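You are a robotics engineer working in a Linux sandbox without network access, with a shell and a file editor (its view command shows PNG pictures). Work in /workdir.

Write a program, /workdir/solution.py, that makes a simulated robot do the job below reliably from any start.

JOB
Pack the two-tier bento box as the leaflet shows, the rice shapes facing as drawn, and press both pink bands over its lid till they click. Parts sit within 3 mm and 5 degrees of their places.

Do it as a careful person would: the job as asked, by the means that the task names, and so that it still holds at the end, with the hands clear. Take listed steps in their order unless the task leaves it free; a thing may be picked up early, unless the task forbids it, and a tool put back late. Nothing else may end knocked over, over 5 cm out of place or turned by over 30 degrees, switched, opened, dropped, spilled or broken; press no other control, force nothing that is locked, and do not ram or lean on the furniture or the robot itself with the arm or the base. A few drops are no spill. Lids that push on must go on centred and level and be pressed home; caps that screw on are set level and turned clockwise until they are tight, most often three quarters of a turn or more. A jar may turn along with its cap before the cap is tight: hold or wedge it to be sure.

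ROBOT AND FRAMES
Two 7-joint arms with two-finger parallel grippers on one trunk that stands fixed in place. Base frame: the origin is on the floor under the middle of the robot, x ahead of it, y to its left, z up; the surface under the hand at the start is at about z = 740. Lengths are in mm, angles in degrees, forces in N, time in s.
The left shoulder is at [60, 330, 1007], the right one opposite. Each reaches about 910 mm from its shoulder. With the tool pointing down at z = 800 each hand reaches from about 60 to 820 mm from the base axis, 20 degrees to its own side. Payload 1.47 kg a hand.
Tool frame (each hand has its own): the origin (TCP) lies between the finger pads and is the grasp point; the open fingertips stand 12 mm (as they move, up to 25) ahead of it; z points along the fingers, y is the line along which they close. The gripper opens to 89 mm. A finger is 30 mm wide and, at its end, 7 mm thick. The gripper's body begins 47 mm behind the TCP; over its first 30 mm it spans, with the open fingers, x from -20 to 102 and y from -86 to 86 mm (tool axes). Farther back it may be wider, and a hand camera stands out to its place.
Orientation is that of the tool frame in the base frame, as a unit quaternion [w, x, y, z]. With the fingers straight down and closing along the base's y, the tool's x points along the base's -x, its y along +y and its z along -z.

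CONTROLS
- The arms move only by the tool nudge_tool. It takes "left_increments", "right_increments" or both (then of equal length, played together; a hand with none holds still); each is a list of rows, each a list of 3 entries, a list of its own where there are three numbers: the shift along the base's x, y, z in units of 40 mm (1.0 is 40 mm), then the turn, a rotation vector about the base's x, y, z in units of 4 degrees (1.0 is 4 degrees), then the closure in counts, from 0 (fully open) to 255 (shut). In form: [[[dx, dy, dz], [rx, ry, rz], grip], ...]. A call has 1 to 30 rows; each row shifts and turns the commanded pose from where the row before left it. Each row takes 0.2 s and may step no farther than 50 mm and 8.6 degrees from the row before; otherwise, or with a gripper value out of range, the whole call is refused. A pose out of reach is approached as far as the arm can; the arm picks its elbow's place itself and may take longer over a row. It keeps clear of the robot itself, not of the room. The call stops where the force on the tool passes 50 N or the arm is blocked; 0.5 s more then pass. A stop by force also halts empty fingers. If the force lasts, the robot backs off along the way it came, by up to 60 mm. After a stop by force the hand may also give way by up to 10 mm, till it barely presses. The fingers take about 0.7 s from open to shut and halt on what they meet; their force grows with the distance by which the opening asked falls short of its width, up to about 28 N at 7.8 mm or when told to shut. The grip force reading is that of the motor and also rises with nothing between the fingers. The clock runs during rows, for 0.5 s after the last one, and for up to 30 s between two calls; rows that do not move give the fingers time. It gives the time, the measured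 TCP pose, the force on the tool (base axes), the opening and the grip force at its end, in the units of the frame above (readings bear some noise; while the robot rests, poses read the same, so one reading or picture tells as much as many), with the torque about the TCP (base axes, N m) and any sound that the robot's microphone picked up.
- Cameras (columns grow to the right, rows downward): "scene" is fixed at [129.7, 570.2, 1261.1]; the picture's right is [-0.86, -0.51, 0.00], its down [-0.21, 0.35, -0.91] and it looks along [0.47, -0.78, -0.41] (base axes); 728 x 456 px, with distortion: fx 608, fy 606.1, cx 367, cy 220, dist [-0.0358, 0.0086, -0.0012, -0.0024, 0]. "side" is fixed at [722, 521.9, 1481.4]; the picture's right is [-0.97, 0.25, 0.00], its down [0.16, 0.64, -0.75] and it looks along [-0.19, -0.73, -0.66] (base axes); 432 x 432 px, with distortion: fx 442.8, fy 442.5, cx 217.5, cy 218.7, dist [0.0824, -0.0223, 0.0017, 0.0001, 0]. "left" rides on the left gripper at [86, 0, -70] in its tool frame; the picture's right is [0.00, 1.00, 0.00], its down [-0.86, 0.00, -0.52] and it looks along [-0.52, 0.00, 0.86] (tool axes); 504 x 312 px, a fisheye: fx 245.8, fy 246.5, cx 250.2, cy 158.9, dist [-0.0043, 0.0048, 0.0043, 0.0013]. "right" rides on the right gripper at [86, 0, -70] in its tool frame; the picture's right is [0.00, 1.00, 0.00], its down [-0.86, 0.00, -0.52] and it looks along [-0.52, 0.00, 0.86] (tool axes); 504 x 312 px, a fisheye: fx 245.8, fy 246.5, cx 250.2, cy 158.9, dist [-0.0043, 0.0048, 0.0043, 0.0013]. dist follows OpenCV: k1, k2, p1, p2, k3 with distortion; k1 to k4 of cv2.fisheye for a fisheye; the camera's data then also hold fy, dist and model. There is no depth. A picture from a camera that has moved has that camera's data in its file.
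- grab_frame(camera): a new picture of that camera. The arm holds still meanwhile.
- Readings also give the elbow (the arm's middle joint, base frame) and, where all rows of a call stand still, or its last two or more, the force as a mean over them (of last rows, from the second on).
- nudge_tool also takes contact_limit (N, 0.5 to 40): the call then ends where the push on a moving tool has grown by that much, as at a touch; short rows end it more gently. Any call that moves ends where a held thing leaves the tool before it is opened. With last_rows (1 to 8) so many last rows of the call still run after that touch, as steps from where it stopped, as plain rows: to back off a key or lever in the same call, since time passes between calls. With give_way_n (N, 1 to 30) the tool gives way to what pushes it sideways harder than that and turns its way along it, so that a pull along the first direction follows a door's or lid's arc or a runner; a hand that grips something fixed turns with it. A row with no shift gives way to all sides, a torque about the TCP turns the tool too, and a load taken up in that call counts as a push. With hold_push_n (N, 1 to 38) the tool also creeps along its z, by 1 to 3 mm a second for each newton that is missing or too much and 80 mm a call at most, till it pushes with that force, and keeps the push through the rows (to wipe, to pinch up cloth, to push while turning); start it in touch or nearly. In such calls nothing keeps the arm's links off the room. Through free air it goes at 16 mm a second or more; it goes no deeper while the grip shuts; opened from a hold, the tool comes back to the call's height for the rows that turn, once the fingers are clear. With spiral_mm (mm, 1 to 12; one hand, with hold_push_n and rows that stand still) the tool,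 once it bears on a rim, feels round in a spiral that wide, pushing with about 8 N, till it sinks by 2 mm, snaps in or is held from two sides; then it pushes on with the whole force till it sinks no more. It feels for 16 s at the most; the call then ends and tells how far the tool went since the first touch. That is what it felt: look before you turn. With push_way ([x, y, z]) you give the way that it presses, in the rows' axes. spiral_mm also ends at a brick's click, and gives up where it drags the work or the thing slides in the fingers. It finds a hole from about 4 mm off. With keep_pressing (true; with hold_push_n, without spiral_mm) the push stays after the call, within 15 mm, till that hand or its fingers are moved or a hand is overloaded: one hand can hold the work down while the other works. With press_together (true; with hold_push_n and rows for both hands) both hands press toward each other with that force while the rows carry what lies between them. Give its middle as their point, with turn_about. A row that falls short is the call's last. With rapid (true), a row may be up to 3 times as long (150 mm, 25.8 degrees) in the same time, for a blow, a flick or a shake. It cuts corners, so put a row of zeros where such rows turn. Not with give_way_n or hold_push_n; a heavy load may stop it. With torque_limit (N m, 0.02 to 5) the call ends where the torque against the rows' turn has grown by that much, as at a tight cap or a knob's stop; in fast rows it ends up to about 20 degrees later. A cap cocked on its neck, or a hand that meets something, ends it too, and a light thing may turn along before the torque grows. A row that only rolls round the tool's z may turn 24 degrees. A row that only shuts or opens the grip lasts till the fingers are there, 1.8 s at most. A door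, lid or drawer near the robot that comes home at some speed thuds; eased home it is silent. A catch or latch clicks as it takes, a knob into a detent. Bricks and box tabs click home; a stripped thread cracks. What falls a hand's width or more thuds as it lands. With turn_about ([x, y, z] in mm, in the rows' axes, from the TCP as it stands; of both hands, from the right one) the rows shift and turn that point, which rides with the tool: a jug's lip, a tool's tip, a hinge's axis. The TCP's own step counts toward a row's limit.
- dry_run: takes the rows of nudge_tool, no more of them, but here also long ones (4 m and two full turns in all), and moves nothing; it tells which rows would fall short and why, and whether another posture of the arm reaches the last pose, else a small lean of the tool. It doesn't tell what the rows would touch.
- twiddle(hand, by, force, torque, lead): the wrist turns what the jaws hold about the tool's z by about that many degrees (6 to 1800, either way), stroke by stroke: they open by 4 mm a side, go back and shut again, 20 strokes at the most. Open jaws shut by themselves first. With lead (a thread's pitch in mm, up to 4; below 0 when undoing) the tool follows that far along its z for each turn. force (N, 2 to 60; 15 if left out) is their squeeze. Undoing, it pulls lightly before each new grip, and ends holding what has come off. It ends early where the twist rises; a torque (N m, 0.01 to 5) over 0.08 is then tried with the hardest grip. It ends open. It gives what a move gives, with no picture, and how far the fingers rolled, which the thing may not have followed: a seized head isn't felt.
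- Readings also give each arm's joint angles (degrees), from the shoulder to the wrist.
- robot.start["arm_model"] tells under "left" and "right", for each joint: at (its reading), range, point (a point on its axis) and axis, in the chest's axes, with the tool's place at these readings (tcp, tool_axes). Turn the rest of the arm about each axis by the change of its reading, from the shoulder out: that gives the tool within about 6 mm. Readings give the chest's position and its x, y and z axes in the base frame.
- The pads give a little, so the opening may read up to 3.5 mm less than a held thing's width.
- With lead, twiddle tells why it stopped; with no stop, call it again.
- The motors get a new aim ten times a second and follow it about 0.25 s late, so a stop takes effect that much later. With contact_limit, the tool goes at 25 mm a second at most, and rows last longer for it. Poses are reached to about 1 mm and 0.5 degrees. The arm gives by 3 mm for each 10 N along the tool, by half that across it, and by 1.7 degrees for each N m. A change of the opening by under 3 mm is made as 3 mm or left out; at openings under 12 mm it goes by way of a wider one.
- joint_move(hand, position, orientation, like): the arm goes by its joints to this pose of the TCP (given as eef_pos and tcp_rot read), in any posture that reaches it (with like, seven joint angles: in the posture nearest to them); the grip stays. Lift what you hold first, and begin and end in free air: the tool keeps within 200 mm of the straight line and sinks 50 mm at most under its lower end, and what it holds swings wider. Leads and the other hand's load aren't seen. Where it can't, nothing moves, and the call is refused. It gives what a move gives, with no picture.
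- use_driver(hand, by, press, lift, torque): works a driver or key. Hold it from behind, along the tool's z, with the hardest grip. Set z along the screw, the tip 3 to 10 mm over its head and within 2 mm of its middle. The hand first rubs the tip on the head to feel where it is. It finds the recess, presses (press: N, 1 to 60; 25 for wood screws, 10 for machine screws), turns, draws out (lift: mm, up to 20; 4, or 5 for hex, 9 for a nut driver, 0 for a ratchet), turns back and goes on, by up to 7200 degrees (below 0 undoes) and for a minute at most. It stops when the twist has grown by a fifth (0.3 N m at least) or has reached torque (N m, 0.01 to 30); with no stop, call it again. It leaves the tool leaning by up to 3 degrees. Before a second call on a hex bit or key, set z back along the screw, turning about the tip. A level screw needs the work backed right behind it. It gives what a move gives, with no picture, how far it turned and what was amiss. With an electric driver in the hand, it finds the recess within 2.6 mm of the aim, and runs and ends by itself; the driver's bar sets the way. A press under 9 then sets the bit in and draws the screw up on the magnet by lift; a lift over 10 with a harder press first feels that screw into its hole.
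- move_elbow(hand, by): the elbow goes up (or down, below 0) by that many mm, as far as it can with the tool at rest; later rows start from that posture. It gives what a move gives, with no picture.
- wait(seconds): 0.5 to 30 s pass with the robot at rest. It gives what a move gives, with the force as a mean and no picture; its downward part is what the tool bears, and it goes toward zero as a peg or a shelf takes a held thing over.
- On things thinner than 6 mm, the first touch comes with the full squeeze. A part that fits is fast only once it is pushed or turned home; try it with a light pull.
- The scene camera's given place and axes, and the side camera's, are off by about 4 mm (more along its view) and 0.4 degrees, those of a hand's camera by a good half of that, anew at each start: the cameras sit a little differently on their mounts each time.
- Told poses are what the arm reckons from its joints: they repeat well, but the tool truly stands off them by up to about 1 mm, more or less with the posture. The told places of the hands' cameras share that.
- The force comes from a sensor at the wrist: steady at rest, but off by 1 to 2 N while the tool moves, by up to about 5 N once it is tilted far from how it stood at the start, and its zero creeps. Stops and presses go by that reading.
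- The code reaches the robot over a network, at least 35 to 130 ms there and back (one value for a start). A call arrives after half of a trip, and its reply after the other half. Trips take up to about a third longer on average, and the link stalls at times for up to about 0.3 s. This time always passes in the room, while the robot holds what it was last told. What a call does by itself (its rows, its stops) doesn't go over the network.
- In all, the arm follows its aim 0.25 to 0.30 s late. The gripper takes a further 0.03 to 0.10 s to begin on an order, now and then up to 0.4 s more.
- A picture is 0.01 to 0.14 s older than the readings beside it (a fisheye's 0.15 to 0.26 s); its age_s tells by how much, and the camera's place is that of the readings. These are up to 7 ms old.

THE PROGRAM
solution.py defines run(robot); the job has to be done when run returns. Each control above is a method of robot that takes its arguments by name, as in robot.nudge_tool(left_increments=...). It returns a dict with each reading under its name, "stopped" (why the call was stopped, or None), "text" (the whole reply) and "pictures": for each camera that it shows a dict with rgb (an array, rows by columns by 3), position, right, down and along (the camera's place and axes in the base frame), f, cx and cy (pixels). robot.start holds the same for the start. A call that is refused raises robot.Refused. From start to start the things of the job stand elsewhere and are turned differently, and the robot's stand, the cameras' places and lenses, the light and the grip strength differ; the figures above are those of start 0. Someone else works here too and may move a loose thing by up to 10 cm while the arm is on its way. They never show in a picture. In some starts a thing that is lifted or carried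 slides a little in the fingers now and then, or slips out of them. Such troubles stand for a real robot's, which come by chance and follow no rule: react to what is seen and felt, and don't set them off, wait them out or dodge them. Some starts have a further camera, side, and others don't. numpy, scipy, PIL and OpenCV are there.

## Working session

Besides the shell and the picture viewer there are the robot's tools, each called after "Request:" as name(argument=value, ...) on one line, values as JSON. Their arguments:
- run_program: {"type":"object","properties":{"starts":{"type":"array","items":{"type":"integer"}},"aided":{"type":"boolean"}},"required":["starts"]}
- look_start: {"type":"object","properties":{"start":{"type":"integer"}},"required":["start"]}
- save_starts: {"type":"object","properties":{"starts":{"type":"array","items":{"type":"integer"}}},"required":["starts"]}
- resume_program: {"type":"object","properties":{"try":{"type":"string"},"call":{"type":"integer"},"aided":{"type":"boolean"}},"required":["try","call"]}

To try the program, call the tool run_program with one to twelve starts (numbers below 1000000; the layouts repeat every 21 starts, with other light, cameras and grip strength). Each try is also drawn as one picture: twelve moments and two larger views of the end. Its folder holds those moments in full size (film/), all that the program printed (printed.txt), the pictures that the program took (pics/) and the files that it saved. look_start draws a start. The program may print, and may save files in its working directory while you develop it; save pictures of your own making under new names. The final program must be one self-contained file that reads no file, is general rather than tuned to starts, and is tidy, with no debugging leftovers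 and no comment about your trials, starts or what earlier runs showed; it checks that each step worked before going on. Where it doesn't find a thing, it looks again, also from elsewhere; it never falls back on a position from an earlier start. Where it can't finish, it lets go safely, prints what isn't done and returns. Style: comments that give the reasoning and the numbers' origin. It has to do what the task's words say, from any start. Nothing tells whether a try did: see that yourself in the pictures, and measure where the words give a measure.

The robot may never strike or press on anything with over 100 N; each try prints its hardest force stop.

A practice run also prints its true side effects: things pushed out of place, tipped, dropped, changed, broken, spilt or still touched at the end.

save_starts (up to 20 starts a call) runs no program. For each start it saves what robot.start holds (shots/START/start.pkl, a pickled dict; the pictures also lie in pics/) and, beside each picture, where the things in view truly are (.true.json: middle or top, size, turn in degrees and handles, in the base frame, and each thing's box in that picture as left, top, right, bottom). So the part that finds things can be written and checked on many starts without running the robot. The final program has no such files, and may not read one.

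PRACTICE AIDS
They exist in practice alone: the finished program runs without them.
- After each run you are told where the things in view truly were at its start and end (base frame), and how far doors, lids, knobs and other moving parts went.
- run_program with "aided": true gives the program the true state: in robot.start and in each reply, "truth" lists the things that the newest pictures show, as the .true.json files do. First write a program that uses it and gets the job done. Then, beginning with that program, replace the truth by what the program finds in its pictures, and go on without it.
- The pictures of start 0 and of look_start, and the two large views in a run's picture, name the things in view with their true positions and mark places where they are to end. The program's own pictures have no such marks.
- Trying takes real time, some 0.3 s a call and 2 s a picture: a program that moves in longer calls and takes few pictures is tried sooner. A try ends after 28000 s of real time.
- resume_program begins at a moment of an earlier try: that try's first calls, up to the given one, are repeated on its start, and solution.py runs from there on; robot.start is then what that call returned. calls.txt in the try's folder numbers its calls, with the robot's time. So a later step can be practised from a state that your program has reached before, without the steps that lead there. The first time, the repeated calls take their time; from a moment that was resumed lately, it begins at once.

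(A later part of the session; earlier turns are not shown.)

Request:
run_program(starts=[121,122,123,124,125,126,127,129,130,132,133,134], aided=true)

```text
start 121: the program ran to its end; ended at 1462 s after 1066 calls; force stops 0; side effects: none; picture: runs/063_start121/film.png
truly, at the start (base frame, mm): bento box middle [673.0, -120.0, 763.0], turned -91.0 degrees; upper bento tier middle [747.0, 95.0, 766.0], turned 93.0 degrees; bento lid middle [800.0, -125.0, 760.0], turned -92.0 degrees; green divider middle [639.0, 140.0, 764.0], turned -119.0 degrees; green divider middle [619.0, 105.0, 764.0], turned -119.0 degrees; green divider middle [600.0, 70.0, 764.0], turned -119.0 degrees; green divider middle [580.0, 35.0, 764.0], turned -119.0 degrees; heart onigiri middle [389.0, -410.0, 753.0], turned 17.0 degrees; heart onigiri middle [568.0, -230.0, 761.0], turned -62.0 degrees; triangle onigiri middle [382.0, -190.0, 753.0], turned -30.0 degrees; orange food cup middle [827.0, -389.0, 759.0], turned -18.0 degrees; omelette roll middle [692.0, -270.0, 762.0], turned 36.0 degrees; orange food cup middle [358.0, -306.0, 750.0], turned -104.0 degrees; omelette roll middle [614.0, -327.0, 762.0], turned 42.0 degrees; cherry tomato middle [554.0, -323.0, 761.0], turned -137.0 degrees; meatball middle [708.0, -461.0, 752.0], turned 166.0 degrees
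truly, at the end (base frame, mm): bento box middle [339.0, -16.0, 762.0], turned -90.0 degrees; upper bento tier middle [340.0, -16.0, 804.0], turned 90.0 degrees; bento lid middle [339.0, -15.0, 843.0], turned -90.0 degrees; green divider middle [340.0, -44.0, 805.0], turned -90.0 degrees; green divider middle [340.0, 13.0, 805.0], turned -90.0 degrees; green divider middle [339.0, -44.0, 760.0], turned -90.0 degrees; green divider middle [340.0, 12.0, 760.0], turned -90.0 degrees; heart onigiri middle [339.0, -73.0, 757.0], turned -90.0 degrees; heart onigiri middle [339.0, 41.0, 757.0], turned -90.0 degrees; triangle onigiri middle [344.0, -16.0, 757.0], turned -90.0 degrees; orange food cup middle [319.0, 40.0, 799.0], turned -154.0 degrees; omelette roll middle [318.0, -16.0, 802.0], turned -11.0 degrees; orange food cup middle [362.0, 41.0, 799.0], turned 167.0 degrees; omelette roll middle [361.0, -17.0, 802.0], turned 73.0 degrees; cherry tomato middle [318.0, 41.0, 805.0], turned -175.0 degrees; meatball middle [361.0, 41.0, 805.0], turned 135.0 degrees
Packed, and both bands clicked. No part measures over 1.3 mm or 0.9 degrees off.
end 1462s calls 1066 pics 155 real 1280

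start 122: the program ran to its end; ended at 1495 s after 1017 calls; force stops 0; side effects: none; picture: runs/063_start122/film.png
truly, at the start (base frame, mm): bento box middle [670.0, -128.0, 763.0], turned -88.0 degrees; upper bento tier middle [771.0, 129.0, 766.0], turned -75.0 degrees; bento lid middle [797.0, -101.0, 760.0], turned -88.0 degrees; green divider middle [582.0, 148.0, 764.0], turned -57.0 degrees; green divider middle [604.0, 114.0, 764.0], turned -57.0 degrees; green divider middle [626.0, 80.0, 764.0], turned -57.0 degrees; green divider middle [647.0, 47.0, 764.0], turned -57.0 degrees; heart onigiri middle [882.0, -382.0, 753.0], turned 148.0 degrees; heart onigiri middle [375.0, -219.0, 753.0], turned -87.0 degrees; triangle onigiri middle [584.0, -418.0, 762.0], turned 36.0 degrees; orange food cup middle [389.0, -285.0, 750.0], turned -129.0 degrees; omelette roll middle [432.0, -452.0, 753.0], turned -56.0 degrees; orange food cup middle [756.0, -285.0, 759.0], turned -22.0 degrees; omelette roll middle [650.0, -410.0, 762.0], turned 80.0 degrees; cherry tomato middle [673.0, -468.0, 752.0], turned 7.0 degrees; meatball middle [474.0, -267.0, 752.0], turned -40.0 degrees
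truly, at the end (base frame, mm): bento box middle [342.0, -18.0, 762.0], turned -90.0 degrees; upper bento tier middle [343.0, -19.0, 804.0], turned -90.0 degrees; bento lid middle [343.0, -19.0, 843.0], turned -90.0 degrees; green divider middle [342.0, 10.0, 760.0], turned -90.0 degrees; green divider middle [342.0, -46.0, 760.0], turned -90.0 degrees; green divider middle [343.0, 10.0, 805.0], turned -90.0 degrees; green divider middle [343.0, -48.0, 805.0], turned -90.0 degrees; heart onigiri middle [342.0, -75.0, 757.0], turned -89.0 degrees; heart onigiri middle [342.0, 38.0, 757.0], turned -90.0 degrees; triangle onigiri middle [346.0, -18.0, 757.0], turned -90.0 degrees; orange food cup middle [364.0, 39.0, 799.0], turned 125.0 degrees; omelette roll middle [363.0, -19.0, 802.0], turned 95.0 degrees; orange food cup middle [321.0, 38.0, 799.0], turned -157.0 degrees; omelette roll middle [320.0, -19.0, 802.0], turned -129.0 degrees; cherry tomato middle [322.0, 38.0, 805.0], turned -21.0 degrees; meatball middle [363.0, 38.0, 805.0], turned -24.0 degrees
Packed, and both bands clicked. No part measures over 1.6 mm or 1.4 degrees off.
end 1495s calls 1017 pics 138 real 1320

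start 123: the program ran to its end; ended at 62 s after 66 calls; force stops 0; side effects: none; picture: runs/063_start123/film.png
truly, at the start (base frame, mm): bento box middle [670.0, -125.0, 763.0], turned -90.0 degrees; upper bento tier middle [739.0, 129.0, 766.0], turned -88.0 degrees; bento lid middle [795.0, -120.0, 760.0], turned -93.0 degrees; green divider middle [576.0, 122.0, 764.0], turned -71.0 degrees; green divider middle [589.0, 84.0, 764.0], turned -71.0 degrees; green divider middle [601.0, 46.0, 764.0], turned -71.0 degrees; green divider middle [614.0, 8.0, 764.0], turned -71.0 degrees; heart onigiri middle [808.0, -285.0, 762.0], turned -10.0 degrees; heart onigiri middle [412.0, -267.0, 753.0], turned -146.0 degrees; triangle onigiri middle [551.0, -350.0, 762.0], turned -85.0 degrees; orange food cup middle [724.0, -278.0, 759.0], turned -39.0 degrees; omelette roll middle [445.0, -184.0, 753.0], turned 148.0 degrees; orange food cup middle [803.0, -425.0, 759.0], turned 95.0 degrees; omelette roll middle [929.0, -380.0, 753.0], turned -167.0 degrees; cherry tomato middle [599.0, -452.0, 752.0], turned 45.0 degrees; meatball middle [672.0, -337.0, 761.0], turned 9.0 degrees
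truly, at the end (base frame, mm): bento box middle [670.0, -125.0, 763.0], turned -90.0 degrees; upper bento tier middle [739.0, 129.0, 766.0], turned -88.0 degrees; bento lid middle [795.0, -120.0, 760.0], turned -93.0 degrees; green divider middle [576.0, 122.0, 764.0], turned -71.0 degrees; green divider middle [589.0, 84.0, 764.0], turned -71.0 degrees; green divider middle [601.0, 46.0, 764.0], turned -71.0 degrees; green divider middle [614.0, 8.0, 764.0], turned -71.0 degrees; heart onigiri middle [808.0, -285.0, 762.0], turned -10.0 degrees; heart onigiri middle [412.0, -267.0, 753.0], turned -146.0 degrees; triangle onigiri middle [551.0, -350.0, 762.0], turned -85.0 degrees; orange food cup middle [724.0, -278.0, 759.0], turned -39.0 degrees; omelette roll middle [445.0, -184.0, 753.0], turned 148.0 degrees; orange food cup middle [803.0, -425.0, 759.0], turned 95.0 degrees; omelette roll middle [929.0, -380.0, 753.0], turned -167.0 degrees; cherry tomato middle [599.0, -452.0, 752.0], turned 45.0 degrees; meatball middle [672.0, -337.0, 761.0], turned 9.0 degrees
Giving up: the right arm has no free way.
The hands are not clear: the right arm has no free way.
Not packed: divider, divider, heart, triangle, heart, tier, divider, divider, cup, cup, meatball, tomato, roll, roll, fish cake, pot, lid, band, band.
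end 62s calls 66 pics 0 real 38

start 124: the program ran to its end; ended at 1856 s after 1330 calls; force stops 0; side effects: press heart plunger tipped; press heart plunger was pushed out of place; picture: runs/063_start124/film.png
truly, at the start (base frame, mm): bento box middle [670.0, -125.0, 763.0], turned -90.0 degrees; upper bento tier middle [768.0, 92.0, 766.0], turned -84.0 degrees; bento lid middle [800.0, -125.0, 760.0], turned -92.0 degrees; green divider middle [624.0, 165.0, 764.0], turned -83.0 degrees; green divider middle [629.0, 126.0, 764.0], turned -83.0 degrees; green divider middle [634.0, 86.0, 764.0], turned -83.0 degrees; green divider middle [639.0, 46.0, 764.0], turned -83.0 degrees; heart onigiri middle [422.0, -16.0, 753.0], turned 63.0 degrees; heart onigiri middle [504.0, -215.0, 753.0], turned 113.0 degrees; triangle onigiri middle [563.0, -21.0, 753.0], turned -92.0 degrees; orange food cup middle [408.0, -178.0, 750.0], turned 111.0 degrees; omelette roll middle [684.0, -287.0, 762.0], turned -122.0 degrees; orange food cup middle [469.0, -293.0, 750.0], turned 66.0 degrees; omelette roll middle [676.0, -463.0, 753.0], turned 102.0 degrees; cherry tomato middle [383.0, -364.0, 752.0], turned 52.0 degrees; meatball middle [857.0, -427.0, 752.0], turned -50.0 degrees
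truly, at the end (base frame, mm): bento box middle [304.0, 106.0, 762.0], turned -89.0 degrees; upper bento tier middle [304.0, 106.0, 804.0], turned 91.0 degrees; bento lid middle [305.0, 106.0, 843.0], turned 91.0 degrees; green divider middle [304.0, 134.0, 760.0], turned -89.0 degrees; green divider middle [304.0, 77.0, 760.0], turned -89.0 degrees; green divider middle [304.0, 135.0, 805.0], turned -89.0 degrees; green divider middle [305.0, 77.0, 805.0], turned -89.0 degrees; heart onigiri middle [302.0, 161.0, 757.0], turned -89.0 degrees; heart onigiri middle [303.0, 48.0, 757.0], turned -89.0 degrees; triangle onigiri middle [302.0, 101.0, 757.0], turned 151.0 degrees; orange food cup middle [325.0, 162.0, 799.0], turned -24.0 degrees; omelette roll middle [325.0, 107.0, 802.0], turned -106.0 degrees; orange food cup middle [282.0, 163.0, 799.0], turned -69.0 degrees; omelette roll middle [283.0, 106.0, 802.0], turned 86.0 degrees; cherry tomato middle [282.0, 164.0, 805.0], turned -7.0 degrees; meatball middle [325.0, 164.0, 805.0], turned 123.0 degrees
Packed, and both bands clicked. No part measures over 1.7 mm or 1.2 degrees off.
end 1856s calls 1330 pics 211 real 1557

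start 125: the program ran to its end; ended at 1535 s after 1055 calls; force stops 0; side effects: none; picture: runs/063_start125/film.png
truly, at the start (base frame, mm): bento box middle [670.0, -125.0, 763.0], turned -90.0 degrees; upper bento tier middle [748.0, 120.0, 766.0], turned -83.0 degrees; bento lid middle [791.0, -131.0, 760.0], turned -88.0 degrees; green divider middle [600.0, 187.0, 764.0], turned -96.0 degrees; green divider middle [596.0, 148.0, 764.0], turned -96.0 degrees; green divider middle [592.0, 108.0, 764.0], turned -96.0 degrees; green divider middle [587.0, 68.0, 764.0], turned -96.0 degrees; heart onigiri middle [531.0, -37.0, 753.0], turned 162.0 degrees; heart onigiri middle [623.0, -458.0, 757.0], turned -60.0 degrees; triangle onigiri middle [527.0, -211.0, 753.0], turned -177.0 degrees; orange food cup middle [446.0, -390.0, 750.0], turned 101.0 degrees; omelette roll middle [757.0, -419.0, 762.0], turned 109.0 degrees; orange food cup middle [823.0, -406.0, 759.0], turned 98.0 degrees; omelette roll middle [581.0, -296.0, 762.0], turned 121.0 degrees; cherry tomato middle [760.0, -307.0, 761.0], turned -20.0 degrees; meatball middle [462.0, -222.0, 752.0], turned 30.0 degrees
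truly, at the end (base frame, mm): bento box middle [340.0, -40.0, 762.0], turned -89.0 degrees; upper bento tier middle [340.0, -39.0, 804.0], turned -90.0 degrees; bento lid middle [339.0, -39.0, 843.0], turned -89.0 degrees; green divider middle [340.0, -67.0, 805.0], turned -90.0 degrees; green divider middle [340.0, -11.0, 805.0], turned -89.0 degrees; green divider middle [339.0, -68.0, 760.0], turned -89.0 degrees; green divider middle [339.0, -11.0, 760.0], turned -89.0 degrees; heart onigiri middle [338.0, 18.0, 757.0], turned -90.0 degrees; heart onigiri middle [339.0, -97.0, 757.0], turned -89.0 degrees; triangle onigiri middle [338.0, -36.0, 757.0], turned 31.0 degrees; orange food cup middle [360.0, 18.0, 799.0], turned -4.0 degrees; omelette roll middle [318.0, -40.0, 802.0], turned 124.0 degrees; orange food cup middle [317.0, 17.0, 799.0], turned -36.0 degrees; omelette roll middle [360.0, -39.0, 802.0], turned 137.0 degrees; cherry tomato middle [317.0, 17.0, 805.0], turned 25.0 degrees; meatball middle [359.0, 16.0, 805.0], turned 105.0 degrees
Packed, but perhaps not within 3 mm and 5 degrees: band.
end 1535s calls 1055 pics 149 real 1330

start 126: the program ran to its end; ended at 1541 s after 1064 calls; force stops 0; side effects: none; picture: runs/063_start126/film.png
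truly, at the start (base frame, mm): bento box middle [670.0, -225.0, 763.0], turned -90.0 degrees; upper bento tier middle [762.0, 23.0, 766.0], turned 99.0 degrees; bento lid middle [794.0, -211.0, 760.0], turned -90.0 degrees; green divider middle [504.0, 0.0, 764.0], turned -82.0 degrees; green divider middle [509.0, -39.0, 764.0], turned -82.0 degrees; green divider middle [515.0, -79.0, 764.0], turned -82.0 degrees; green divider middle [520.0, -119.0, 764.0], turned -82.0 degrees; heart onigiri middle [647.0, -405.0, 762.0], turned 13.0 degrees; heart onigiri middle [379.0, -505.0, 753.0], turned -75.0 degrees; triangle onigiri middle [527.0, -314.0, 753.0], turned -70.0 degrees; orange food cup middle [371.0, -341.0, 750.0], turned 97.0 degrees; omelette roll middle [649.0, -483.0, 762.0], turned -76.0 degrees; orange food cup middle [752.0, -361.0, 759.0], turned -114.0 degrees; omelette roll middle [536.0, -462.0, 762.0], turned -120.0 degrees; cherry tomato middle [447.0, -453.0, 752.0], turned -81.0 degrees; meatball middle [743.0, -566.0, 752.0], turned -60.0 degrees
truly, at the end (base frame, mm): bento box middle [338.0, -33.0, 762.0], turned -91.0 degrees; upper bento tier middle [338.0, -33.0, 804.0], turned 89.0 degrees; bento lid middle [338.0, -33.0, 843.0], turned 88.0 degrees; green divider middle [339.0, -5.0, 760.0], turned -91.0 degrees; green divider middle [338.0, -61.0, 760.0], turned -91.0 degrees; green divider middle [338.0, -4.0, 805.0], turned -91.0 degrees; green divider middle [337.0, -62.0, 805.0], turned 89.0 degrees; heart onigiri middle [338.0, -90.0, 757.0], turned -91.0 degrees; heart onigiri middle [339.0, 24.0, 757.0], turned -92.0 degrees; triangle onigiri middle [343.0, -33.0, 757.0], turned -92.0 degrees; orange food cup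 middle [361.0, 24.0, 799.0], turned 7.0 degrees; omelette roll middle [316.0, -32.0, 802.0], turned -79.0 degrees; orange food cup middle [317.0, 25.0, 799.0], turned 110.0 degrees; omelette roll middle [359.0, -33.0, 802.0], turned -1.0 degrees; cherry tomato middle [316.0, 25.0, 805.0], turned -50.0 degrees; meatball middle [362.0, 24.0, 805.0], turned -47.0 degrees
Packed, and both bands clicked. No part measures over 1.3 mm or 0.6 degrees off.
end 1541s calls 1064 pics 154 real 1453

start 127: the program ran to its end; ended at 1440 s after 994 calls; force stops 0; side effects: none; picture: runs/063_start127/film.png
truly, at the start (base frame, mm): bento box middle [672.0, -107.0, 763.0], turned -90.0 degrees; upper bento tier middle [717.0, 97.0, 766.0], turned 75.0 degrees; bento lid middle [800.0, -125.0, 760.0], turned -92.0 degrees; green divider middle [564.0, 146.0, 764.0], turned -116.0 degrees; green divider middle [547.0, 110.0, 764.0], turned -116.0 degrees; green divider middle [529.0, 74.0, 764.0], turned -116.0 degrees; green divider middle [512.0, 38.0, 764.0], turned -116.0 degrees; heart onigiri middle [590.0, -464.0, 753.0], turned 21.0 degrees; heart onigiri middle [510.0, -378.0, 762.0], turned 105.0 degrees; triangle onigiri middle [444.0, -243.0, 753.0], turned 119.0 degrees; orange food cup middle [422.0, -427.0, 750.0], turned -60.0 degrees; omelette roll middle [842.0, -436.0, 758.0], turned 139.0 degrees; orange food cup middle [419.0, -340.0, 750.0], turned 128.0 degrees; omelette roll middle [616.0, -391.0, 762.0], turned 129.0 degrees; cherry tomato middle [658.0, -246.0, 752.0], turned 40.0 degrees; meatball middle [758.0, -228.0, 752.0], turned 136.0 degrees
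truly, at the end (base frame, mm): bento box middle [319.0, -35.0, 762.0], turned -91.0 degrees; upper bento tier middle [319.0, -35.0, 804.0], turned 88.0 degrees; bento lid middle [318.0, -35.0, 843.0], turned 88.0 degrees; green divider middle [318.0, -63.0, 805.0], turned -92.0 degrees; green divider middle [320.0, -7.0, 805.0], turned -92.0 degrees; green divider middle [319.0, -63.0, 760.0], turned -91.0 degrees; green divider middle [319.0, -7.0, 760.0], turned -91.0 degrees; heart onigiri middle [317.0, -92.0, 757.0], turned -92.0 degrees; heart onigiri middle [320.0, 22.0, 757.0], turned -91.0 degrees; triangle onigiri middle [323.0, -34.0, 757.0], turned -91.0 degrees; orange food cup middle [299.0, 22.0, 799.0], turned -152.0 degrees; omelette roll middle [298.0, -34.0, 802.0], turned 65.0 degrees; orange food cup middle [342.0, 20.0, 799.0], turned 21.0 degrees; omelette roll middle [340.0, -35.0, 802.0], turned 100.0 degrees; cherry tomato middle [299.0, 23.0, 805.0], turned 39.0 degrees; meatball middle [342.0, 21.0, 805.0], turned -137.0 degrees
Packed, and both bands clicked. No part measures over 1.3 mm or 0.8 degrees off.
end 1440s calls 994 pics 136 real 1311

start 129: the program ran to its end; ended at 1476 s after 1062 calls; force stops 0; side effects: none; picture: runs/063_start129/film.png
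truly, at the start (base frame, mm): bento box middle [676.0, -136.0, 763.0], turned -87.0 degrees; upper bento tier middle [781.0, 110.0, 766.0], turned 76.0 degrees; bento lid middle [801.0, -113.0, 760.0], turned -91.0 degrees; green divider middle [638.0, 138.0, 764.0], turned -93.0 degrees; green divider middle [636.0, 98.0, 764.0], turned -93.0 degrees; green divider middle [634.0, 58.0, 764.0], turned -93.0 degrees; green divider middle [631.0, 18.0, 764.0], turned -93.0 degrees; heart onigiri middle [540.0, 45.0, 753.0], turned 98.0 degrees; heart onigiri middle [541.0, -456.0, 757.0], turned 68.0 degrees; triangle onigiri middle [726.0, -407.0, 762.0], turned -73.0 degrees; orange food cup middle [821.0, -276.0, 759.0], turned 4.0 degrees; omelette roll middle [904.0, -427.0, 753.0], turned -92.0 degrees; orange food cup middle [456.0, -238.0, 750.0], turned -133.0 degrees; omelette roll middle [639.0, -435.0, 762.0], turned 21.0 degrees; cherry tomato middle [458.0, -423.0, 752.0], turned -133.0 degrees; meatball middle [389.0, -328.0, 752.0], turned 121.0 degrees
truly, at the end (base frame, mm): bento box middle [341.0, -34.0, 762.0], turned -92.0 degrees; upper bento tier middle [341.0, -34.0, 804.0], turned 88.0 degrees; bento lid middle [341.0, -34.0, 843.0], turned -92.0 degrees; green divider middle [340.0, -62.0, 805.0], turned -92.0 degrees; green divider middle [343.0, -6.0, 805.0], turned -92.0 degrees; green divider middle [340.0, -63.0, 760.0], turned -92.0 degrees; green divider middle [342.0, -6.0, 760.0], turned -92.0 degrees; heart onigiri middle [343.0, 22.0, 757.0], turned -91.0 degrees; heart onigiri middle [340.0, -91.0, 757.0], turned -92.0 degrees; triangle onigiri middle [340.0, -31.0, 757.0], turned 29.0 degrees; orange food cup middle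 [322.0, 23.0, 799.0], turned -147.0 degrees; omelette roll middle [320.0, -34.0, 802.0], turned 9.0 degrees; orange food cup middle [365.0, 21.0, 799.0], turned 1.0 degrees; omelette roll middle [363.0, -35.0, 802.0], turned 109.0 degrees; cherry tomato middle [322.0, 24.0, 805.0], turned -165.0 degrees; meatball middle [366.0, 21.0, 805.0], turned 150.0 degrees
Packed, and both bands clicked. No part measures over 1.7 mm or 0.8 degrees off.
end 1476s calls 1062 pics 143 real 1314

start 130: the program ran to its end; ended at 1639 s after 1106 calls; force stops 0; side effects: none; picture: runs/063_start130/film.png
truly, at the start (base frame, mm): bento box middle [670.0, -125.0, 763.0], turned -90.0 degrees; upper bento tier middle [733.0, 113.0, 766.0], turned -91.0 degrees; bento lid middle [792.0, -111.0, 760.0], turned -91.0 degrees; green divider middle [565.0, 169.0, 764.0], turned -67.0 degrees; green divider middle [581.0, 132.0, 764.0], turned -67.0 degrees; green divider middle [597.0, 96.0, 764.0], turned -67.0 degrees; green divider middle [613.0, 59.0, 764.0], turned -67.0 degrees; heart onigiri middle [800.0, -251.0, 760.0], turned 27.0 degrees; heart onigiri middle [551.0, -350.0, 762.0], turned -94.0 degrees; triangle onigiri middle [812.0, -343.0, 762.0], turned 8.0 degrees; orange food cup middle [556.0, -218.0, 750.0], turned 173.0 degrees; omelette roll middle [433.0, -355.0, 753.0], turned -23.0 degrees; orange food cup middle [711.0, -289.0, 759.0], turned -90.0 degrees; omelette roll middle [697.0, -411.0, 762.0], turned -19.0 degrees; cherry tomato middle [624.0, -358.0, 761.0], turned -173.0 degrees; meatball middle [422.0, -205.0, 752.0], turned 44.0 degrees
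truly, at the end (base frame, mm): bento box middle [341.0, -39.0, 762.0], turned -91.0 degrees; upper bento tier middle [341.0, -39.0, 804.0], turned -91.0 degrees; bento lid middle [341.0, -39.0, 843.0], turned 89.0 degrees; green divider middle [341.0, -67.0, 805.0], turned -91.0 degrees; green divider middle [342.0, -10.0, 805.0], turned -91.0 degrees; green divider middle [342.0, -10.0, 760.0], turned -91.0 degrees; green divider middle [341.0, -67.0, 760.0], turned -91.0 degrees; heart onigiri middle [341.0, -96.0, 757.0], turned -90.0 degrees; heart onigiri middle [341.0, 18.0, 757.0], turned -91.0 degrees; triangle onigiri middle [346.0, -39.0, 757.0], turned -91.0 degrees; orange food cup middle [363.0, 19.0, 799.0], turned -83.0 degrees; omelette roll middle [362.0, -39.0, 802.0], turned 143.0 degrees; orange food cup middle [320.0, 19.0, 799.0], turned 119.0 degrees; omelette roll middle [319.0, -39.0, 802.0], turned 129.0 degrees; cherry tomato middle [320.0, 18.0, 805.0], turned -130.0 degrees; meatball middle [364.0, 19.0, 806.0], turned -110.0 degrees
Packed, and both bands clicked. No part measures over 1.4 mm or 1.3 degrees off.
end 1639s calls 1106 pics 159 real 1432

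start 132: the program ran to its end; ended at 1921 s after 1249 calls; force stops 0; side effects: none; picture: runs/063_start132/film.png
truly, at the start (base frame, mm): bento box middle [667.0, -130.0, 763.0], turned -92.0 degrees; upper bento tier middle [771.0, 99.0, 766.0], turned -105.0 degrees; bento lid middle [800.0, -125.0, 760.0], turned -92.0 degrees; green divider middle [579.0, 146.0, 764.0], turned -60.0 degrees; green divider middle [599.0, 111.0, 764.0], turned -60.0 degrees; green divider middle [619.0, 77.0, 764.0], turned -60.0 degrees; green divider middle [640.0, 42.0, 764.0], turned -60.0 degrees; heart onigiri middle [732.0, -265.0, 762.0], turned 75.0 degrees; heart onigiri middle [501.0, -36.0, 753.0], turned -156.0 degrees; triangle onigiri middle [385.0, -340.0, 753.0], turned 18.0 degrees; orange food cup middle [455.0, -381.0, 750.0], turned -47.0 degrees; omelette roll middle [687.0, -415.0, 762.0], turned 96.0 degrees; orange food cup middle [621.0, -263.0, 759.0], turned -133.0 degrees; omelette roll middle [577.0, -389.0, 762.0], turned -60.0 degrees; cherry tomato middle [592.0, -468.0, 752.0], turned 47.0 degrees; meatball middle [884.0, -387.0, 752.0], turned -175.0 degrees
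truly, at the end (base frame, mm): bento box middle [338.0, -35.0, 762.0], turned -90.0 degrees; upper bento tier middle [338.0, -35.0, 804.0], turned -90.0 degrees; bento lid middle [338.0, -35.0, 843.0], turned -90.0 degrees; green divider middle [338.0, -63.0, 760.0], turned -90.0 degrees; green divider middle [338.0, -6.0, 760.0], turned -90.0 degrees; green divider middle [338.0, -6.0, 805.0], turned -90.0 degrees; green divider middle [338.0, -63.0, 805.0], turned -90.0 degrees; heart onigiri middle [337.0, -94.0, 757.0], turned -90.0 degrees; heart onigiri middle [338.0, 22.0, 757.0], turned -90.0 degrees; triangle onigiri middle [342.0, -37.0, 757.0], turned -91.0 degrees; orange food cup middle [317.0, 22.0, 799.0], turned -153.0 degrees; omelette roll middle [316.0, -34.0, 802.0], turned -114.0 degrees; orange food cup middle [360.0, 24.0, 799.0], turned 18.0 degrees; omelette roll middle [359.0, -34.0, 802.0], turned -103.0 degrees; cherry tomato middle [316.0, 22.0, 806.0], turned 119.0 degrees; meatball middle [360.0, 22.0, 805.0], turned -145.0 degrees
Packed, and both bands clicked. No part measures over 1.3 mm or 0.8 degrees off.
end 1921s calls 1249 pics 169 real 2073

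start 133: the program ran to its end; ended at 1378 s after 976 calls; force stops 0; side effects: none; picture: runs/063_start133/film.png
truly, at the start (base frame, mm): bento box middle [673.0, -123.0, 763.0], turned -91.0 degrees; upper bento tier middle [799.0, 117.0, 766.0], turned -92.0 degrees; bento lid middle [804.0, -128.0, 760.0], turned -89.0 degrees; green divider middle [539.0, 153.0, 764.0], turned -94.0 degrees; green divider middle [536.0, 113.0, 764.0], turned -94.0 degrees; green divider middle [533.0, 74.0, 764.0], turned -94.0 degrees; green divider middle [530.0, 34.0, 764.0], turned -94.0 degrees; heart onigiri middle [566.0, -246.0, 759.0], turned 12.0 degrees; heart onigiri middle [522.0, -448.0, 760.0], turned -132.0 degrees; triangle onigiri middle [458.0, -279.0, 753.0], turned -94.0 degrees; orange food cup middle [494.0, -150.0, 750.0], turned -86.0 degrees; omelette roll middle [569.0, -363.0, 762.0], turned 5.0 degrees; orange food cup middle [882.0, -394.0, 750.0], turned -158.0 degrees; omelette roll middle [710.0, -273.0, 762.0], turned 97.0 degrees; cherry tomato middle [669.0, -465.0, 752.0], turned 64.0 degrees; meatball middle [532.0, -313.0, 761.0], turned 160.0 degrees
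truly, at the end (base frame, mm): bento box middle [321.0, -36.0, 762.0], turned -91.0 degrees; upper bento tier middle [321.0, -35.0, 804.0], turned -91.0 degrees; bento lid middle [321.0, -35.0, 843.0], turned -91.0 degrees; green divider middle [321.0, -64.0, 805.0], turned -91.0 degrees; green divider middle [321.0, -8.0, 805.0], turned -91.0 degrees; green divider middle [321.0, -64.0, 760.0], turned -91.0 degrees; green divider middle [321.0, -7.0, 760.0], turned -91.0 degrees; heart onigiri middle [321.0, 22.0, 757.0], turned -91.0 degrees; heart onigiri middle [319.0, -93.0, 757.0], turned -91.0 degrees; triangle onigiri middle [320.0, -32.0, 757.0], turned 30.0 degrees; orange food cup middle [344.0, 20.0, 799.0], turned 3.0 degrees; omelette roll middle [343.0, -36.0, 802.0], turned 50.0 degrees; orange food cup middle [300.0, 22.0, 799.0], turned 21.0 degrees; omelette roll middle [299.0, -35.0, 802.0], turned 65.0 degrees; cherry tomato middle [300.0, 22.0, 805.0], turned 64.0 degrees; meatball middle [343.0, 20.0, 805.0], turned 130.0 degrees
Packed, and both bands clicked. No part measures over 1.4 mm or 0.6 degrees off.
end 1378s calls 976 pics 135 real 1217

start 134: the program ran to its end; ended at 1464 s after 1037 calls; force stops 0; side effects: none; picture: runs/063_start134/film.png
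truly, at the start (base frame, mm): bento box middle [670.0, -125.0, 763.0], turned -90.0 degrees; upper bento tier middle [459.0, 60.0, 766.0], turned -60.0 degrees; bento lid middle [794.0, -114.0, 760.0], turned -92.0 degrees; green divider middle [676.0, 124.0, 764.0], turned -109.0 degrees; green divider middle [663.0, 86.0, 764.0], turned -109.0 degrees; green divider middle [651.0, 48.0, 764.0], turned -109.0 degrees; green divider middle [638.0, 10.0, 764.0], turned -109.0 degrees; heart onigiri middle [804.0, -348.0, 762.0], turned 99.0 degrees; heart onigiri middle [575.0, -244.0, 758.0], turned 88.0 degrees; triangle onigiri middle [363.0, -193.0, 753.0], turned 114.0 degrees; orange food cup middle [446.0, -462.0, 750.0], turned -22.0 degrees; omelette roll middle [606.0, -414.0, 762.0], turned 0.0 degrees; orange food cup middle [650.0, -247.0, 755.0], turned 16.0 degrees; omelette roll middle [429.0, -274.0, 753.0], turned 28.0 degrees; cherry tomato middle [743.0, -468.0, 752.0], turned 58.0 degrees; meatball middle [671.0, -394.0, 761.0], turned -16.0 degrees
truly, at the end (base frame, mm): bento box middle [298.0, -34.0, 762.0], turned -91.0 degrees; upper bento tier middle [298.0, -33.0, 804.0], turned -91.0 degrees; bento lid middle [298.0, -33.0, 843.0], turned 89.0 degrees; green divider middle [297.0, -62.0, 805.0], turned -91.0 degrees; green divider middle [299.0, -4.0, 805.0], turned -91.0 degrees; green divider middle [298.0, -63.0, 760.0], turned -91.0 degrees; green divider middle [298.0, -6.0, 760.0], turned -91.0 degrees; heart onigiri middle [297.0, -92.0, 757.0], turned -91.0 degrees; heart onigiri middle [299.0, 24.0, 757.0], turned -92.0 degrees; triangle onigiri middle [296.0, -32.0, 757.0], turned 29.0 degrees; orange food cup middle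 [278.0, 25.0, 799.0], turned -113.0 degrees; omelette roll middle [276.0, -33.0, 802.0], turned 44.0 degrees; orange food cup middle [320.0, 24.0, 799.0], turned 77.0 degrees; omelette roll middle [320.0, -33.0, 802.0], turned 99.0 degrees; cherry tomato middle [278.0, 25.0, 805.0], turned 73.0 degrees; meatball middle [320.0, 23.0, 805.0], turned -2.0 degrees
Packed, and both bands clicked. No part measures over 1.3 mm or 0.9 degrees off.
end 1464s calls 1037 pics 141 real 1266
```

```bash
cd /workdir; OMP_NUM_THREADS=1 python sm.py 063 600
```

```text
## 121 1456s worst 1.4 lid BAD [] own: fish0.7 pot1. band0.1 band1.2
   954:jaws missed tomato
## 122 1490s worst 1.5 roll BAD [] own: fish1.4 pot0.6 band1.3 band0.7
   239:FEEL divider TrueTraceback (most recent call last):
  File "/workdir/sm.py", line 15, in <module>
    F=pickle.load(open(d+'/frames.pkl','rb'));T=F[-1]['truth'] or [];bad=[];worst=(0,'')
                                                ~^^^^
IndexError: list index out of range
```

```bash
cd /workdir && cat src/e_arm.py
```

```text
# ----------------------------------------------------------------------------------------- arms
# Links and joint ranges as robot.start['arm_model'] gives them. The left arm counts every other
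# joint the other way round. The ranges keep 10 degrees in hand for corrections. The shoulder is
# not turned backward, toward the trunk, and the wrist is not bent backward, since joint_move will
# not take a load through the straight wrist.

SHOULDER = {'left': np.array([60., 330, 1007]), 'right': np.array([60., -330, 1007])}
SENSE = {'left': np.array([-1., 1, -1, 1, -1, 1, -1]), 'right': np.ones(7)}
UPPER_ARM, FOREARM, WRIST = np.array([52.5, 0, 293]), np.array([-77.5, 0, 342.5]), np.array([-76, 0, 246.8])
LOWEST = np.array([-100, -106, -165, 7, -165, 3, -165])
HIGHEST = np.array([100, 108, 165, 171, 165, 168, 165])
HALF_TURN = np.diag([-1., -1, 1])
# Balls of these radii cover the arm as the other hand's camera shows it. Six lie along the forearm,
# which bulges outward toward the wrist. Three cover the elbow's housing, which stands out by 108 mm;
# their centres are in the forearm's frame. The last three are the hand's, in the tool frame.
RADII = np.array([80, 80, 80, 72, 68, 68, 58, 58, 58, 70, 85, 70])
BULGES = (0, 0, 8, 16, 24, 24)
HOUSING_BALLS = np.array([(0, -70, 0), (-39, -70, 35), (-77.5, -70, 70)])
HAND_BALLS = np.array([(0, 0, -170), (30, 0, -90), (0, 0, -30)])
# A resting hand is out of the other's way and clear of everything.
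REST = {'left': shift(320, 380, 1000) @ turn(z=270) @ DOWN, 'right': shift(320, -300, 1000) @ turn(z=270) @ DOWN}


def round_z(angles):
    c, s, o = np.cos(angles), np.sin(angles), np.zeros_like(angles)
    return np.stack([c, -s, o, s, c, o, o, o, o + 1], -1).reshape(-1, 3, 3)


def round_y(angles):
    c, s, o = np.cos(angles), np.sin(angles), np.zeros_like(angles)
    return np.stack([c, o, s, o, o + 1, o, -s, o, c], -1).reshape(-1, 3, 3)


def forward(side, joints):
    """For rows of joint angles: the tool's poses, and the centres of balls that cover the arm."""
    q = np.radians(np.atleast_2d(joints) * SENSE[side]).T
    upper = round_z(q[0]) @ round_y(q[1]) @ round_z(q[2])
    fore = upper @ round_y(q[3])
    flange = fore @ round_z(q[4]) @ round_y(q[5])
    outward = -SENSE[side][0] * flange[:, :, 1]
    elbow = SHOULDER[side] + upper @ UPPER_ARM
    wrist = elbow + fore @ FOREARM
    tools = np.tile(np.eye(4), (len(wrist), 1, 1))
    tools[:, :3, :3], tools[:, :3, 3] = flange @ round_z(q[6]) @ HALF_TURN, wrist + flange @ WRIST
    balls = [elbow + (wrist - elbow) * k / 5 + bulge * outward for k, bulge in enumerate(BULGES)]
    balls += [elbow + fore @ centre for centre in HOUSING_BALLS * (1, SENSE[side][0], 1)]
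    return tools, np.stack(balls + [tools[:, :3] @ (*centre, 1) for centre in HAND_BALLS], 1)


def postures(side, tool):
    """Joint angles that reach a pose, and how awkward each set is. With the last joint chosen,
    the wrist's place is known and the other six follow in closed form."""
    q7 = np.radians(np.tile(np.arange(-165, 165.1, 1.5), 2))
    flange = tool[:3, :3] @ HALF_TURN @ round_z(-q7)
    reach = tool[:3, 3] - flange @ WRIST - SHOULDER[side]
    a, b = np.linalg.norm(UPPER_ARM), np.linalg.norm(FOREARM)
    bend = ((reach ** 2).sum(1) - a * a - b * b) / (2 * a * b)
    q4 = np.arctan2(*UPPER_ARM[::2]) - np.arctan2(*FOREARM[::2]) + np.arccos(np.clip(bend, -1, 1))
    in_fore, in_flange = round_y(-q4) @ UPPER_ARM + FOREARM, np.einsum('nji,nj->ni', flange, reach)
    pitch = in_fore[:, 2] / np.hypot(in_flange[:, 0], in_flange[:, 2])
    q6 = np.arctan2(-in_flange[:, 0], in_flange[:, 2])
    q6 += np.repeat([1, -1], len(q7) // 2) * np.arccos(np.clip(pitch, -1, 1))
    rolled = flange @ round_y(-q6)
    across = np.einsum('nji,nj->ni', rolled, reach) * np.sign(in_fore[:, :1])
    q5 = np.arctan2(-across[:, 1], across[:, 0])
    upper = rolled @ round_z(-q5) @ round_y(-q4)
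    ahead = np.where((upper[:, :2, 2] * reach[:, :2]).sum(1) >= 0, 1, -1)
    q1, q3 = np.arctan2(*(ahead * upper[:, 1::-1, 2].T)), np.arctan2(ahead * upper[:, 2, 1], -ahead * upper[:, 2, 0])
    joints = np.degrees([q1, ahead * np.arccos(np.clip(upper[:, 2, 2], -1, 1)), q3, q4, q5, q6, q7]).T
    joints[:, 5] = wrap(joints[:, 5] - 45) + 45
    spare = np.minimum(joints - LOWEST, HIGHEST - joints).min(1)
    # Left to itself the arm carries its elbow high over the line from shoulder to wrist. A
    # nearly straight arm is soft and slow to follow.
    elbow = upper @ UPPER_ARM
    level = unit(np.cross(reach, UP))
    aside, over = np.abs((elbow * level).sum(1)), (elbow * unit(np.cross(level, reach))).sum(1)
    awkward = (aside + .5 * (298 - elbow[:, 2]) + 4 * np.maximum(20 - spare, 0) + 1500 * np.maximum(bend - .8, 0))
    good = (np.abs(bend) < .97) & (np.abs(pitch) < 1.0005) & (spare >= 0) & (over > .6 * aside)
    return joints[good] * SENSE[side], awkward[good] / 100


# Counts of the gripper and the openings that they give.
COUNTS = ((252, 0), (230, 7.9), (200, 18.7), (170, 30), (150, 36.7), (130, 43.9), (100, 54), (50, 72), (0, 88.8))
OPEN = 88.8
# Free travel keeps this far from everything.
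MARGIN = 14.0
# Lengths of rows. What slips out flies on at the hand's speed, so a load only goes 60 mm a second.
BRISK, LADEN = 25.0, 12.0
# A load stays 100 mm behind the table's front edge where it can, so that it would not roll off.
FRONT = 320.0


def backed_off(tool, by):
    """The tool drawn back as steeply as it can without its pads touching what is between them."""
    return shift(*by * unit(UP - tool[:3, 1] * tool[2, 1])) @ tool


class Hand:
    def __init__(self, side, robot, world):
        self.side, self.robot, self.world = side, robot, world
        self.other = None
        self.read(robot.start)
        # The pose and the grip that the arm was last told.
        self.aim, self.grip = self.tool, 0
        self.mount, self.white = MOUNT, np.ones(3)
        # The thing in the jaws, its pose in the tool frame, and the opening at which it was gripped.
        self.load = self.held = self.gripped = None
        # Whether it is held from within, and whether a catch was heard since it was gripped.
        self.spreads = self.clicked = False
        self.lens = robot.start['pictures'][side]
        # Postures to which joint_move found no way.
        self.refused = np.zeros((0, 7))
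        self.settle()

    def read(self, reply):
        w, *xyz = reply[f'{self.side}_tcp_rot']
        self.tool = shift(*reply[f'{self.side}_eef_pos'])
        self.tool[:3, :3] = Rotation.from_quat([*xyz, w]).as_matrix()
        self.joints = np.array(reply[f'{self.side}_joint angles'], float)
        self.opening, self.squeeze = reply[f'{self.side}_grip_width'], reply[f'{self.side}_grasp_force']
        self.force = np.array(reply[f'{self.side}_wrist_force'], float)

    def call(self, control, **arguments):
        try:
            reply = getattr(self.robot, control)(**arguments)
        except self.robot.Refused as refusal:
            raise Setback(f'{control} was refused: {refusal}') from refusal
        self.read(reply)
        self.other.read(reply)
        self.clicked |= any(sound in str(reply.get('heard')) for sound in ('snap', 'click'))
        if self.load:
            self.load.pose = self.tool @ self.held
            if 'left the tool' in (reply['stopped'] or ''):
                self.load.traces.insert(0, self.load.pose)
        return reply

    def nudge(self, steps, **options):
        """Plays (shift, rotation vector) pairs as rows. Returns why it stopped short, if it did."""
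        rows = [[(way / 40).tolist(), (spin / 4).tolist(), self.grip] for way, spin in steps]
        return self.call('nudge_tool', **{f'{self.side}_increments': rows}, **options)['stopped']

    def open(self, width):
        counts, widths = zip(*COUNTS)
        grip = round(np.interp(width, widths, counts)) if width else 255
        if grip != self.grip:
            self.grip = grip
            self.nudge(np.zeros((1, 2, 3)))

    def move(self, goal, step, **options):
        """Goes straight to a pose in rows of so many mm. Returns why it stopped short, if it did.
        Rows add up on the pose last told, so that is what they are reckoned from."""
        start, way, spin = self.aim, (goal - self.aim)[:3, 3], rotation_between(self.aim, goal)
        rows = int(max(np.linalg.norm(way) / step, np.linalg.norm(spin) / 5)) + 1
        self.aim = goal
        for done in range(0, rows, 30):
            stopped = self.nudge([(way / rows, spin / rows)] * min(30, rows - done), **options)
            if stopped:
                part = (self.tool - start)[:3, 3] @ way / max(way @ way, 1e-9)
                self.aim = about(start[:3, 3], turn(*spin * np.clip(part, 0, 1))) @ start
                self.aim = shift(*way * part) @ self.aim if "row's line" in stopped else self.tool
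                return stopped
        return None

    def go(self, goal, step=None):
        """A straight move that has to arrive."""
        stopped = self.move(goal, step or (LADEN if self.load else BRISK))
        if stopped or distance(self.tool, goal) > 6:
            raise Setback(f'the {self.side} hand did not get there ({stopped})')

    def frame(self):
        """A picture is up to 0.26 s older than its readings, so the arm rests first."""
        self.call('wait', seconds=.5)
        frame = self.robot.grab_frame(camera=self.side)['pictures'][self.side]
        return dict(frame, tool=self.tool, opening=self.opening)

    def look(self):
        return Picture(self.frame(), self.mount, self.white)

    def set_jaws(self, width):
        """Sets the empty jaws, after backing off from anything that they might close or open on."""
        widths, tools = np.linspace(self.opening, width, 6), [self.aim]
        tools += itertools.takewhile(self.is_near, [backed_off(self.aim, by) for by in (15, 30, 45)])
        best = max(tools, key=lambda tool: min(self.gap(tool, opening, limit=6) for opening in widths))
        if best is not self.aim:
            self.go(best)
        self.open(width)

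    def shut(self, width):
        """The gripper may begin half a second late."""
        self.open(width)
        self.call('wait', seconds=.5)

    def grasp(self, thing, jaws, held):
        self.shut(jaws.grip)
        # Spreading fingers feel nothing.
        spreads = self.spreads = jaws.grip > jaws.width
        grip = jaws.grip
        for _ in range(3):
            # A ball that rests on its side is taller, and is taken higher up: with the jaws over
            # 26 mm wide to let it go, the fingers would jam in the tier and lift it.
            too_low = thing.kind in BALLS and jaws.loose < 26 < self.opening + 2.6
            if spreads or self.squeeze > 1.2 and not too_low:
                break
            # The gripper makes no change of under 3 mm.
            self.open(min(self.opening + 4, jaws.wide))
            if too_low:
                self.go(backed_off(self.aim, 1))
            else:
                grip -= .7
            self.shut(grip)
        if abs(self.opening - jaws.width) > min(4.5, jaws.width / 2) or (self.squeeze < .8 and not spreads):
            self.open(jaws.wide)
            raise Setback(f'the jaws missed the {thing.kind}')
        # The pads centre the thing and turn it square to them; along them it stays where it stood.
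        x, _, z = carry(inverse(self.tool), thing.middle) - carry(held, thing.shape.middle)
        self.load, self.held, thing.traces = thing, shift(x, 0, z) @ held, [thing.pose]
        self.gripped, self.clicked = self.opening, False

    def lost_load(self):
        """Without a hard part the jaws shut. Without food they close a little and stop squeezing.
        Spreading fingers tell nothing, so there the robot's own notice has to do."""
        if self.spreads:
            return len(self.load.traces) > 1
        closed_by = self.gripped - self.opening
        return closed_by > min(6, self.gripped / 2) or self.squeeze < (.5 if closed_by > .4 else .3)

    def release(self, width):
        """The gripper may leave out a change of under 3 mm, and would then keep its hold."""
        self.load = None
        for wider in width, self.gripped + 2.3, self.gripped + 3.3:
            self.shut(wider)
            if abs(self.opening - self.gripped) > .9:
                break

    def press(self):
        """Presses down by about 3 N more with each step until something clicks, eases off again
        and returns whether it did. Under load the arm sags outward by a third of the way that it
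        is told down, so each step makes up for that and steers back over the spot."""
        start, spot, self.clicked = self.aim, self.tool[:2, 3], False
        inward = unit(SHOULDER[self.side][:2] - spot)
        for _ in range(20):
            way = np.r_[.8 * inward + .7 * (spot - self.tool[:2, 3]), -2.5]
            self.aim = shift(*way) @ self.aim
            self.nudge([(way, np.zeros(3))])
            # Catches take up to about 35 N.
            if self.clicked or self.force[2] > 41:
                break
        self.move(start, 5)
        return self.clicked

    def settle(self):
        """Notes where the arm stands, for the other one to keep clear of."""
        self.idle = forward(self.side, self.joints)[1][0]

    def park(self):
        if distance(self.tool, REST[self.side]) > 5:
            self.travel(REST[self.side])
            self.settle()

    def arm_gap(self, balls):
        """For each row of balls, how far the forearm stays from the room and the things, and all
        from the other arm."""
        apart = np.linalg.norm(balls[:, :, None] - self.other.idle, axis=-1) - RADII - RADII[:, None] - 10
        forearm = balls[:, :-3]
        gaps, lowest = self.world.room_gap(forearm), forearm[..., 2].min(initial=np.inf) - RADII[0]
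        for thing in self.world.things[1:]:
            _, low, high = thing.skin
            if high[2] > lowest - 30 and thing is not self.load:
                gaps = np.minimum(gaps, np.linalg.norm(forearm - np.clip(forearm, low, high), axis=-1))
        return np.minimum((gaps - RADII[:-3]).min(1), apart.min((1, 2)))

    def gap(self, tool, opening=None, ignore=None, limit=MARGIN):
        """How far the hand, with what it holds, stays from everything at a pose."""
        boxes = hand_boxes(round(self.opening if opening is None else opening, 1))
        gap = self.world.gap(tool, boxes, (ignore, self.load), limit)
        if self.load and ignore is not self.load:
            carried = self.load, *self.load.contents.values()
            gap = min(gap, self.world.gap(tool @ self.held, self.load.shape.bounds, carried, limit))
        return gap

    def shunned(self, joints):
        return (np.abs(joints[:, None] - self.refused).max(2) < 10).any(1)

    def posture(self, tool, like=None):
        """The best joint angles for a pose and their cost, or None. If angles to be like are
        given, that counts for more than ease."""
        joints, cost = postures(self.side, tool)
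        if len(joints):
            change = np.abs(joints - (self.joints if like is None else like)).max(1)
            cost = cost + change / (300 if like is None else 15)
            gaps = self.arm_gap(forward(self.side, joints)[1])
            cost = np.where((gaps > 5) & ~self.shunned(joints), cost + np.maximum(30 - gaps, 0) / 15, np.inf)
            if cost.min() < np.inf:
                return joints[cost.argmin()], cost.min()
        return None

    def is_near(self, tool):
        """Whether the arm gets to a pose in much the posture that it has, with room to spare."""
        joints, _ = postures(self.side, tool)
        now, then = forward(self.side, self.joints)[1], forward(self.side, joints)[1]
        # With the upper arm upright, its joints' angles say little; the elbow's place stands for them.
        alike = (np.abs(joints - self.joints)[:, 3:].max(1) < 25) & (np.linalg.norm(then - now, axis=2)[:, 0] < 130)
        return alike.any() and np.median(self.arm_gap(then[alike])) > min(self.arm_gap(now)[0] - 3, 5)

    def waypoints(self, start, end):
        """Cuts a move of the joints into pieces so short that the arm can take no other way."""
        longest = np.array([45, 45, 45, 45, 60, 60, 150]) * (.6 if self.load else 1)
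        return np.linspace(start, end, int(max(np.abs(end - start) / longest)) + 2)[1:]

    def way_is_clear(self, start, end, margin, slack):
        """Checks a straight way between two postures. slack: (place, gap) pairs of the journey's
        ends, which may lie closer to things than the margin."""
        if self.shunned(self.waypoints(start, end)).any():
            return False
        rough = forward(self.side, np.linspace(start, end, 9))[0]
        swept = np.abs(np.diff(rough[:, :3] @ (110, 80, 0, 1), axis=0)).sum() + np.abs(end - start).max()
        tools, balls = forward(self.side, np.linspace(start, end, int(swept / 16) + 3))
        # An arm that starts too near to something may leave, but not come nearer.
        gaps = self.arm_gap(balls)
        if gaps.min() < min(gaps[0] - 3, 0):
            return False
        for tool in tools:
            need = min([margin] + [gap - 1.5 + .15 * np.linalg.norm(tool[:2, 3] - place) for place, gap in slack])
            if self.gap(tool) < need - .01:
                return False
        return True

    def detours(self, start, end):
        """Postures to both sides of the straight way between two, at their height and a little over it."""
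        between = np.linspace(start, end, 4)
        tools, found = forward(self.side, between)[0], []
        line = np.linspace(tools[0, :3, 3], tools[-1, :3, 3], 4)
        line[:, 2], across = line[:, 2].max(), unit(np.cross(line[-1] - line[0], UP))
        ways = (0, 20), (0, 70), (-100, 5), (100, 5), (-190, 15), (190, 15)
        for i, (aside, up) in itertools.product(range(4), ways):
            via = shift(*line[i] + aside * across + up * UP - tools[i, :3, 3]) @ tools[i]
            found.append(via[0, 3] > FRONT and self.gap(via) >= MARGIN and self.posture(via, between[i]))
        return [posture[0] for posture in found if posture]

    def route(self, goal, like=None, margin=MARGIN):
        """Postures that lead to a pose, or None. joint_move heeds no obstacle, so each leg is checked
        here; legs are only checked once they are part of the shortest way that is left."""
        last = self.posture(goal, like)
        if last is None:
            return None
        nodes = [self.joints, last[0]]
        for tool, joints in ((self.tool, self.joints), (goal, last[0])):
            # Ways out: up, back, from under the sill, and to the open air where the wrist can turn over.
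            level, aloft = turn(z=yaw_of(tool @ DOWN)) @ DOWN, np.array([450, SHOULDER[self.side][1] * .4, 1020])
            ways = ((0, 0, 60), -90 * tool[:3, 2], (-30, 30, 150), (0, 70, 5), (0, 150, 20), (0, 90, 70),
                    aloft - tool[:3, 3])
            vias = [shift(*way) @ tool for way in ways]
            vias += [shift(*tool[:2, 3] * .85, 1000) @ level, shift(*aloft) @ level]
            nodes += [found[0] for found in (self.posture(via, joints) for via in vias) if found]
        if self.load:
            nodes += self.detours(*nodes[:2])
        nodes = np.array(nodes)
        slack = [(tool[:2, 3], self.gap(tool)) for tool in (self.tool, goal)]
        cost = (np.abs(nodes[:, None] - nodes) * (1, 1, 1, 1, .6, .6, .4)).max(2) + 15
        if self.load:
            # What falls from high up turns over or rolls far, so a load goes round things rather than over.
            heights = forward(self.side, nodes)[0][:, 2, 3]
            cost += 3 * np.maximum(heights - heights[:2].max() - 15, 0)
        clear = set()
        while True:
            before = dijkstra(cost, indices=0, return_predecessors=True)[1]
            if before[1] < 0:
                return None
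            path = [1]
            while path[0]:
                path.insert(0, before[path[0]])
            for leg in zip(path, path[1:]):
                if leg not in clear and not self.way_is_clear(*nodes[list(leg)], margin, slack):
                    cost[leg] = np.inf
                    break
                clear.add(leg)
            else:
                return list(nodes[path])

    def travel(self, goal, then=None):
        """Goes to a pose by the joints, and by another way if joint_move refuses one. It arrives
        in a posture that also suits the pose to which it will then move straight."""
        found = None if then is None else self.posture(then)
        like = found and found[0]
        for _ in range(4):
            path = self.route(goal, like) or self.route(goal, like, MARGIN / 3)
            if not path:
                break
            if all(self.swing(joints, goal if np.array_equal(joints, path[-1]) else forward(self.side, joints)[0][0])
                   for leg in zip(path, path[1:]) for joints in self.waypoints(*leg)):
                return
        raise Setback(f'the {self.side} arm has no free way')

    def glide(self, joints):
        """Takes the tool, in slow rows, along the way that it would go by the joints."""
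        tools = forward(self.side, np.linspace(self.joints, joints, 9))[0]
        rows = int(8 * max(max(distance(a, b) / LADEN, np.linalg.norm(rotation_between(a, b)) / 6)
                           for a, b in zip(tools, tools[1:]))) + 1
        tools = [self.aim, *forward(self.side, np.linspace(self.joints, joints, rows + 1)[1:])[0]]
        steps = [((b - a)[:3, 3], rotation_between(a, b)) for a, b in zip(tools, tools[1:])]
        for done in range(0, rows, 30):
            if stopped := self.nudge(steps[done:done + 30]):
                raise Setback(f'the {self.side} arm stopped on its way ({stopped})')
        self.aim = tools[-1]

    def swing(self, joints, tool):
        """Returns whether joint_move took the order. It is too quick for a load, so then it only
        sets the elbow right."""
        if self.load:
            self.glide(joints)
        x, y, z, w = Rotation.from_matrix(tool[:3, :3]).as_quat().tolist()
        try:
            stopped = self.call('joint_move', hand=self.side, position=tool[:3, 3].tolist(),
                                orientation=[w, x, y, z], like=joints.tolist())['stopped']
        except Setback:
            self.refused = np.vstack([self.refused, joints])
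            return False
        self.aim = self.tool if stopped else tool
        if stopped:
            raise Setback(f'the {self.side} arm stopped on its way ({stopped})')
        return True
```

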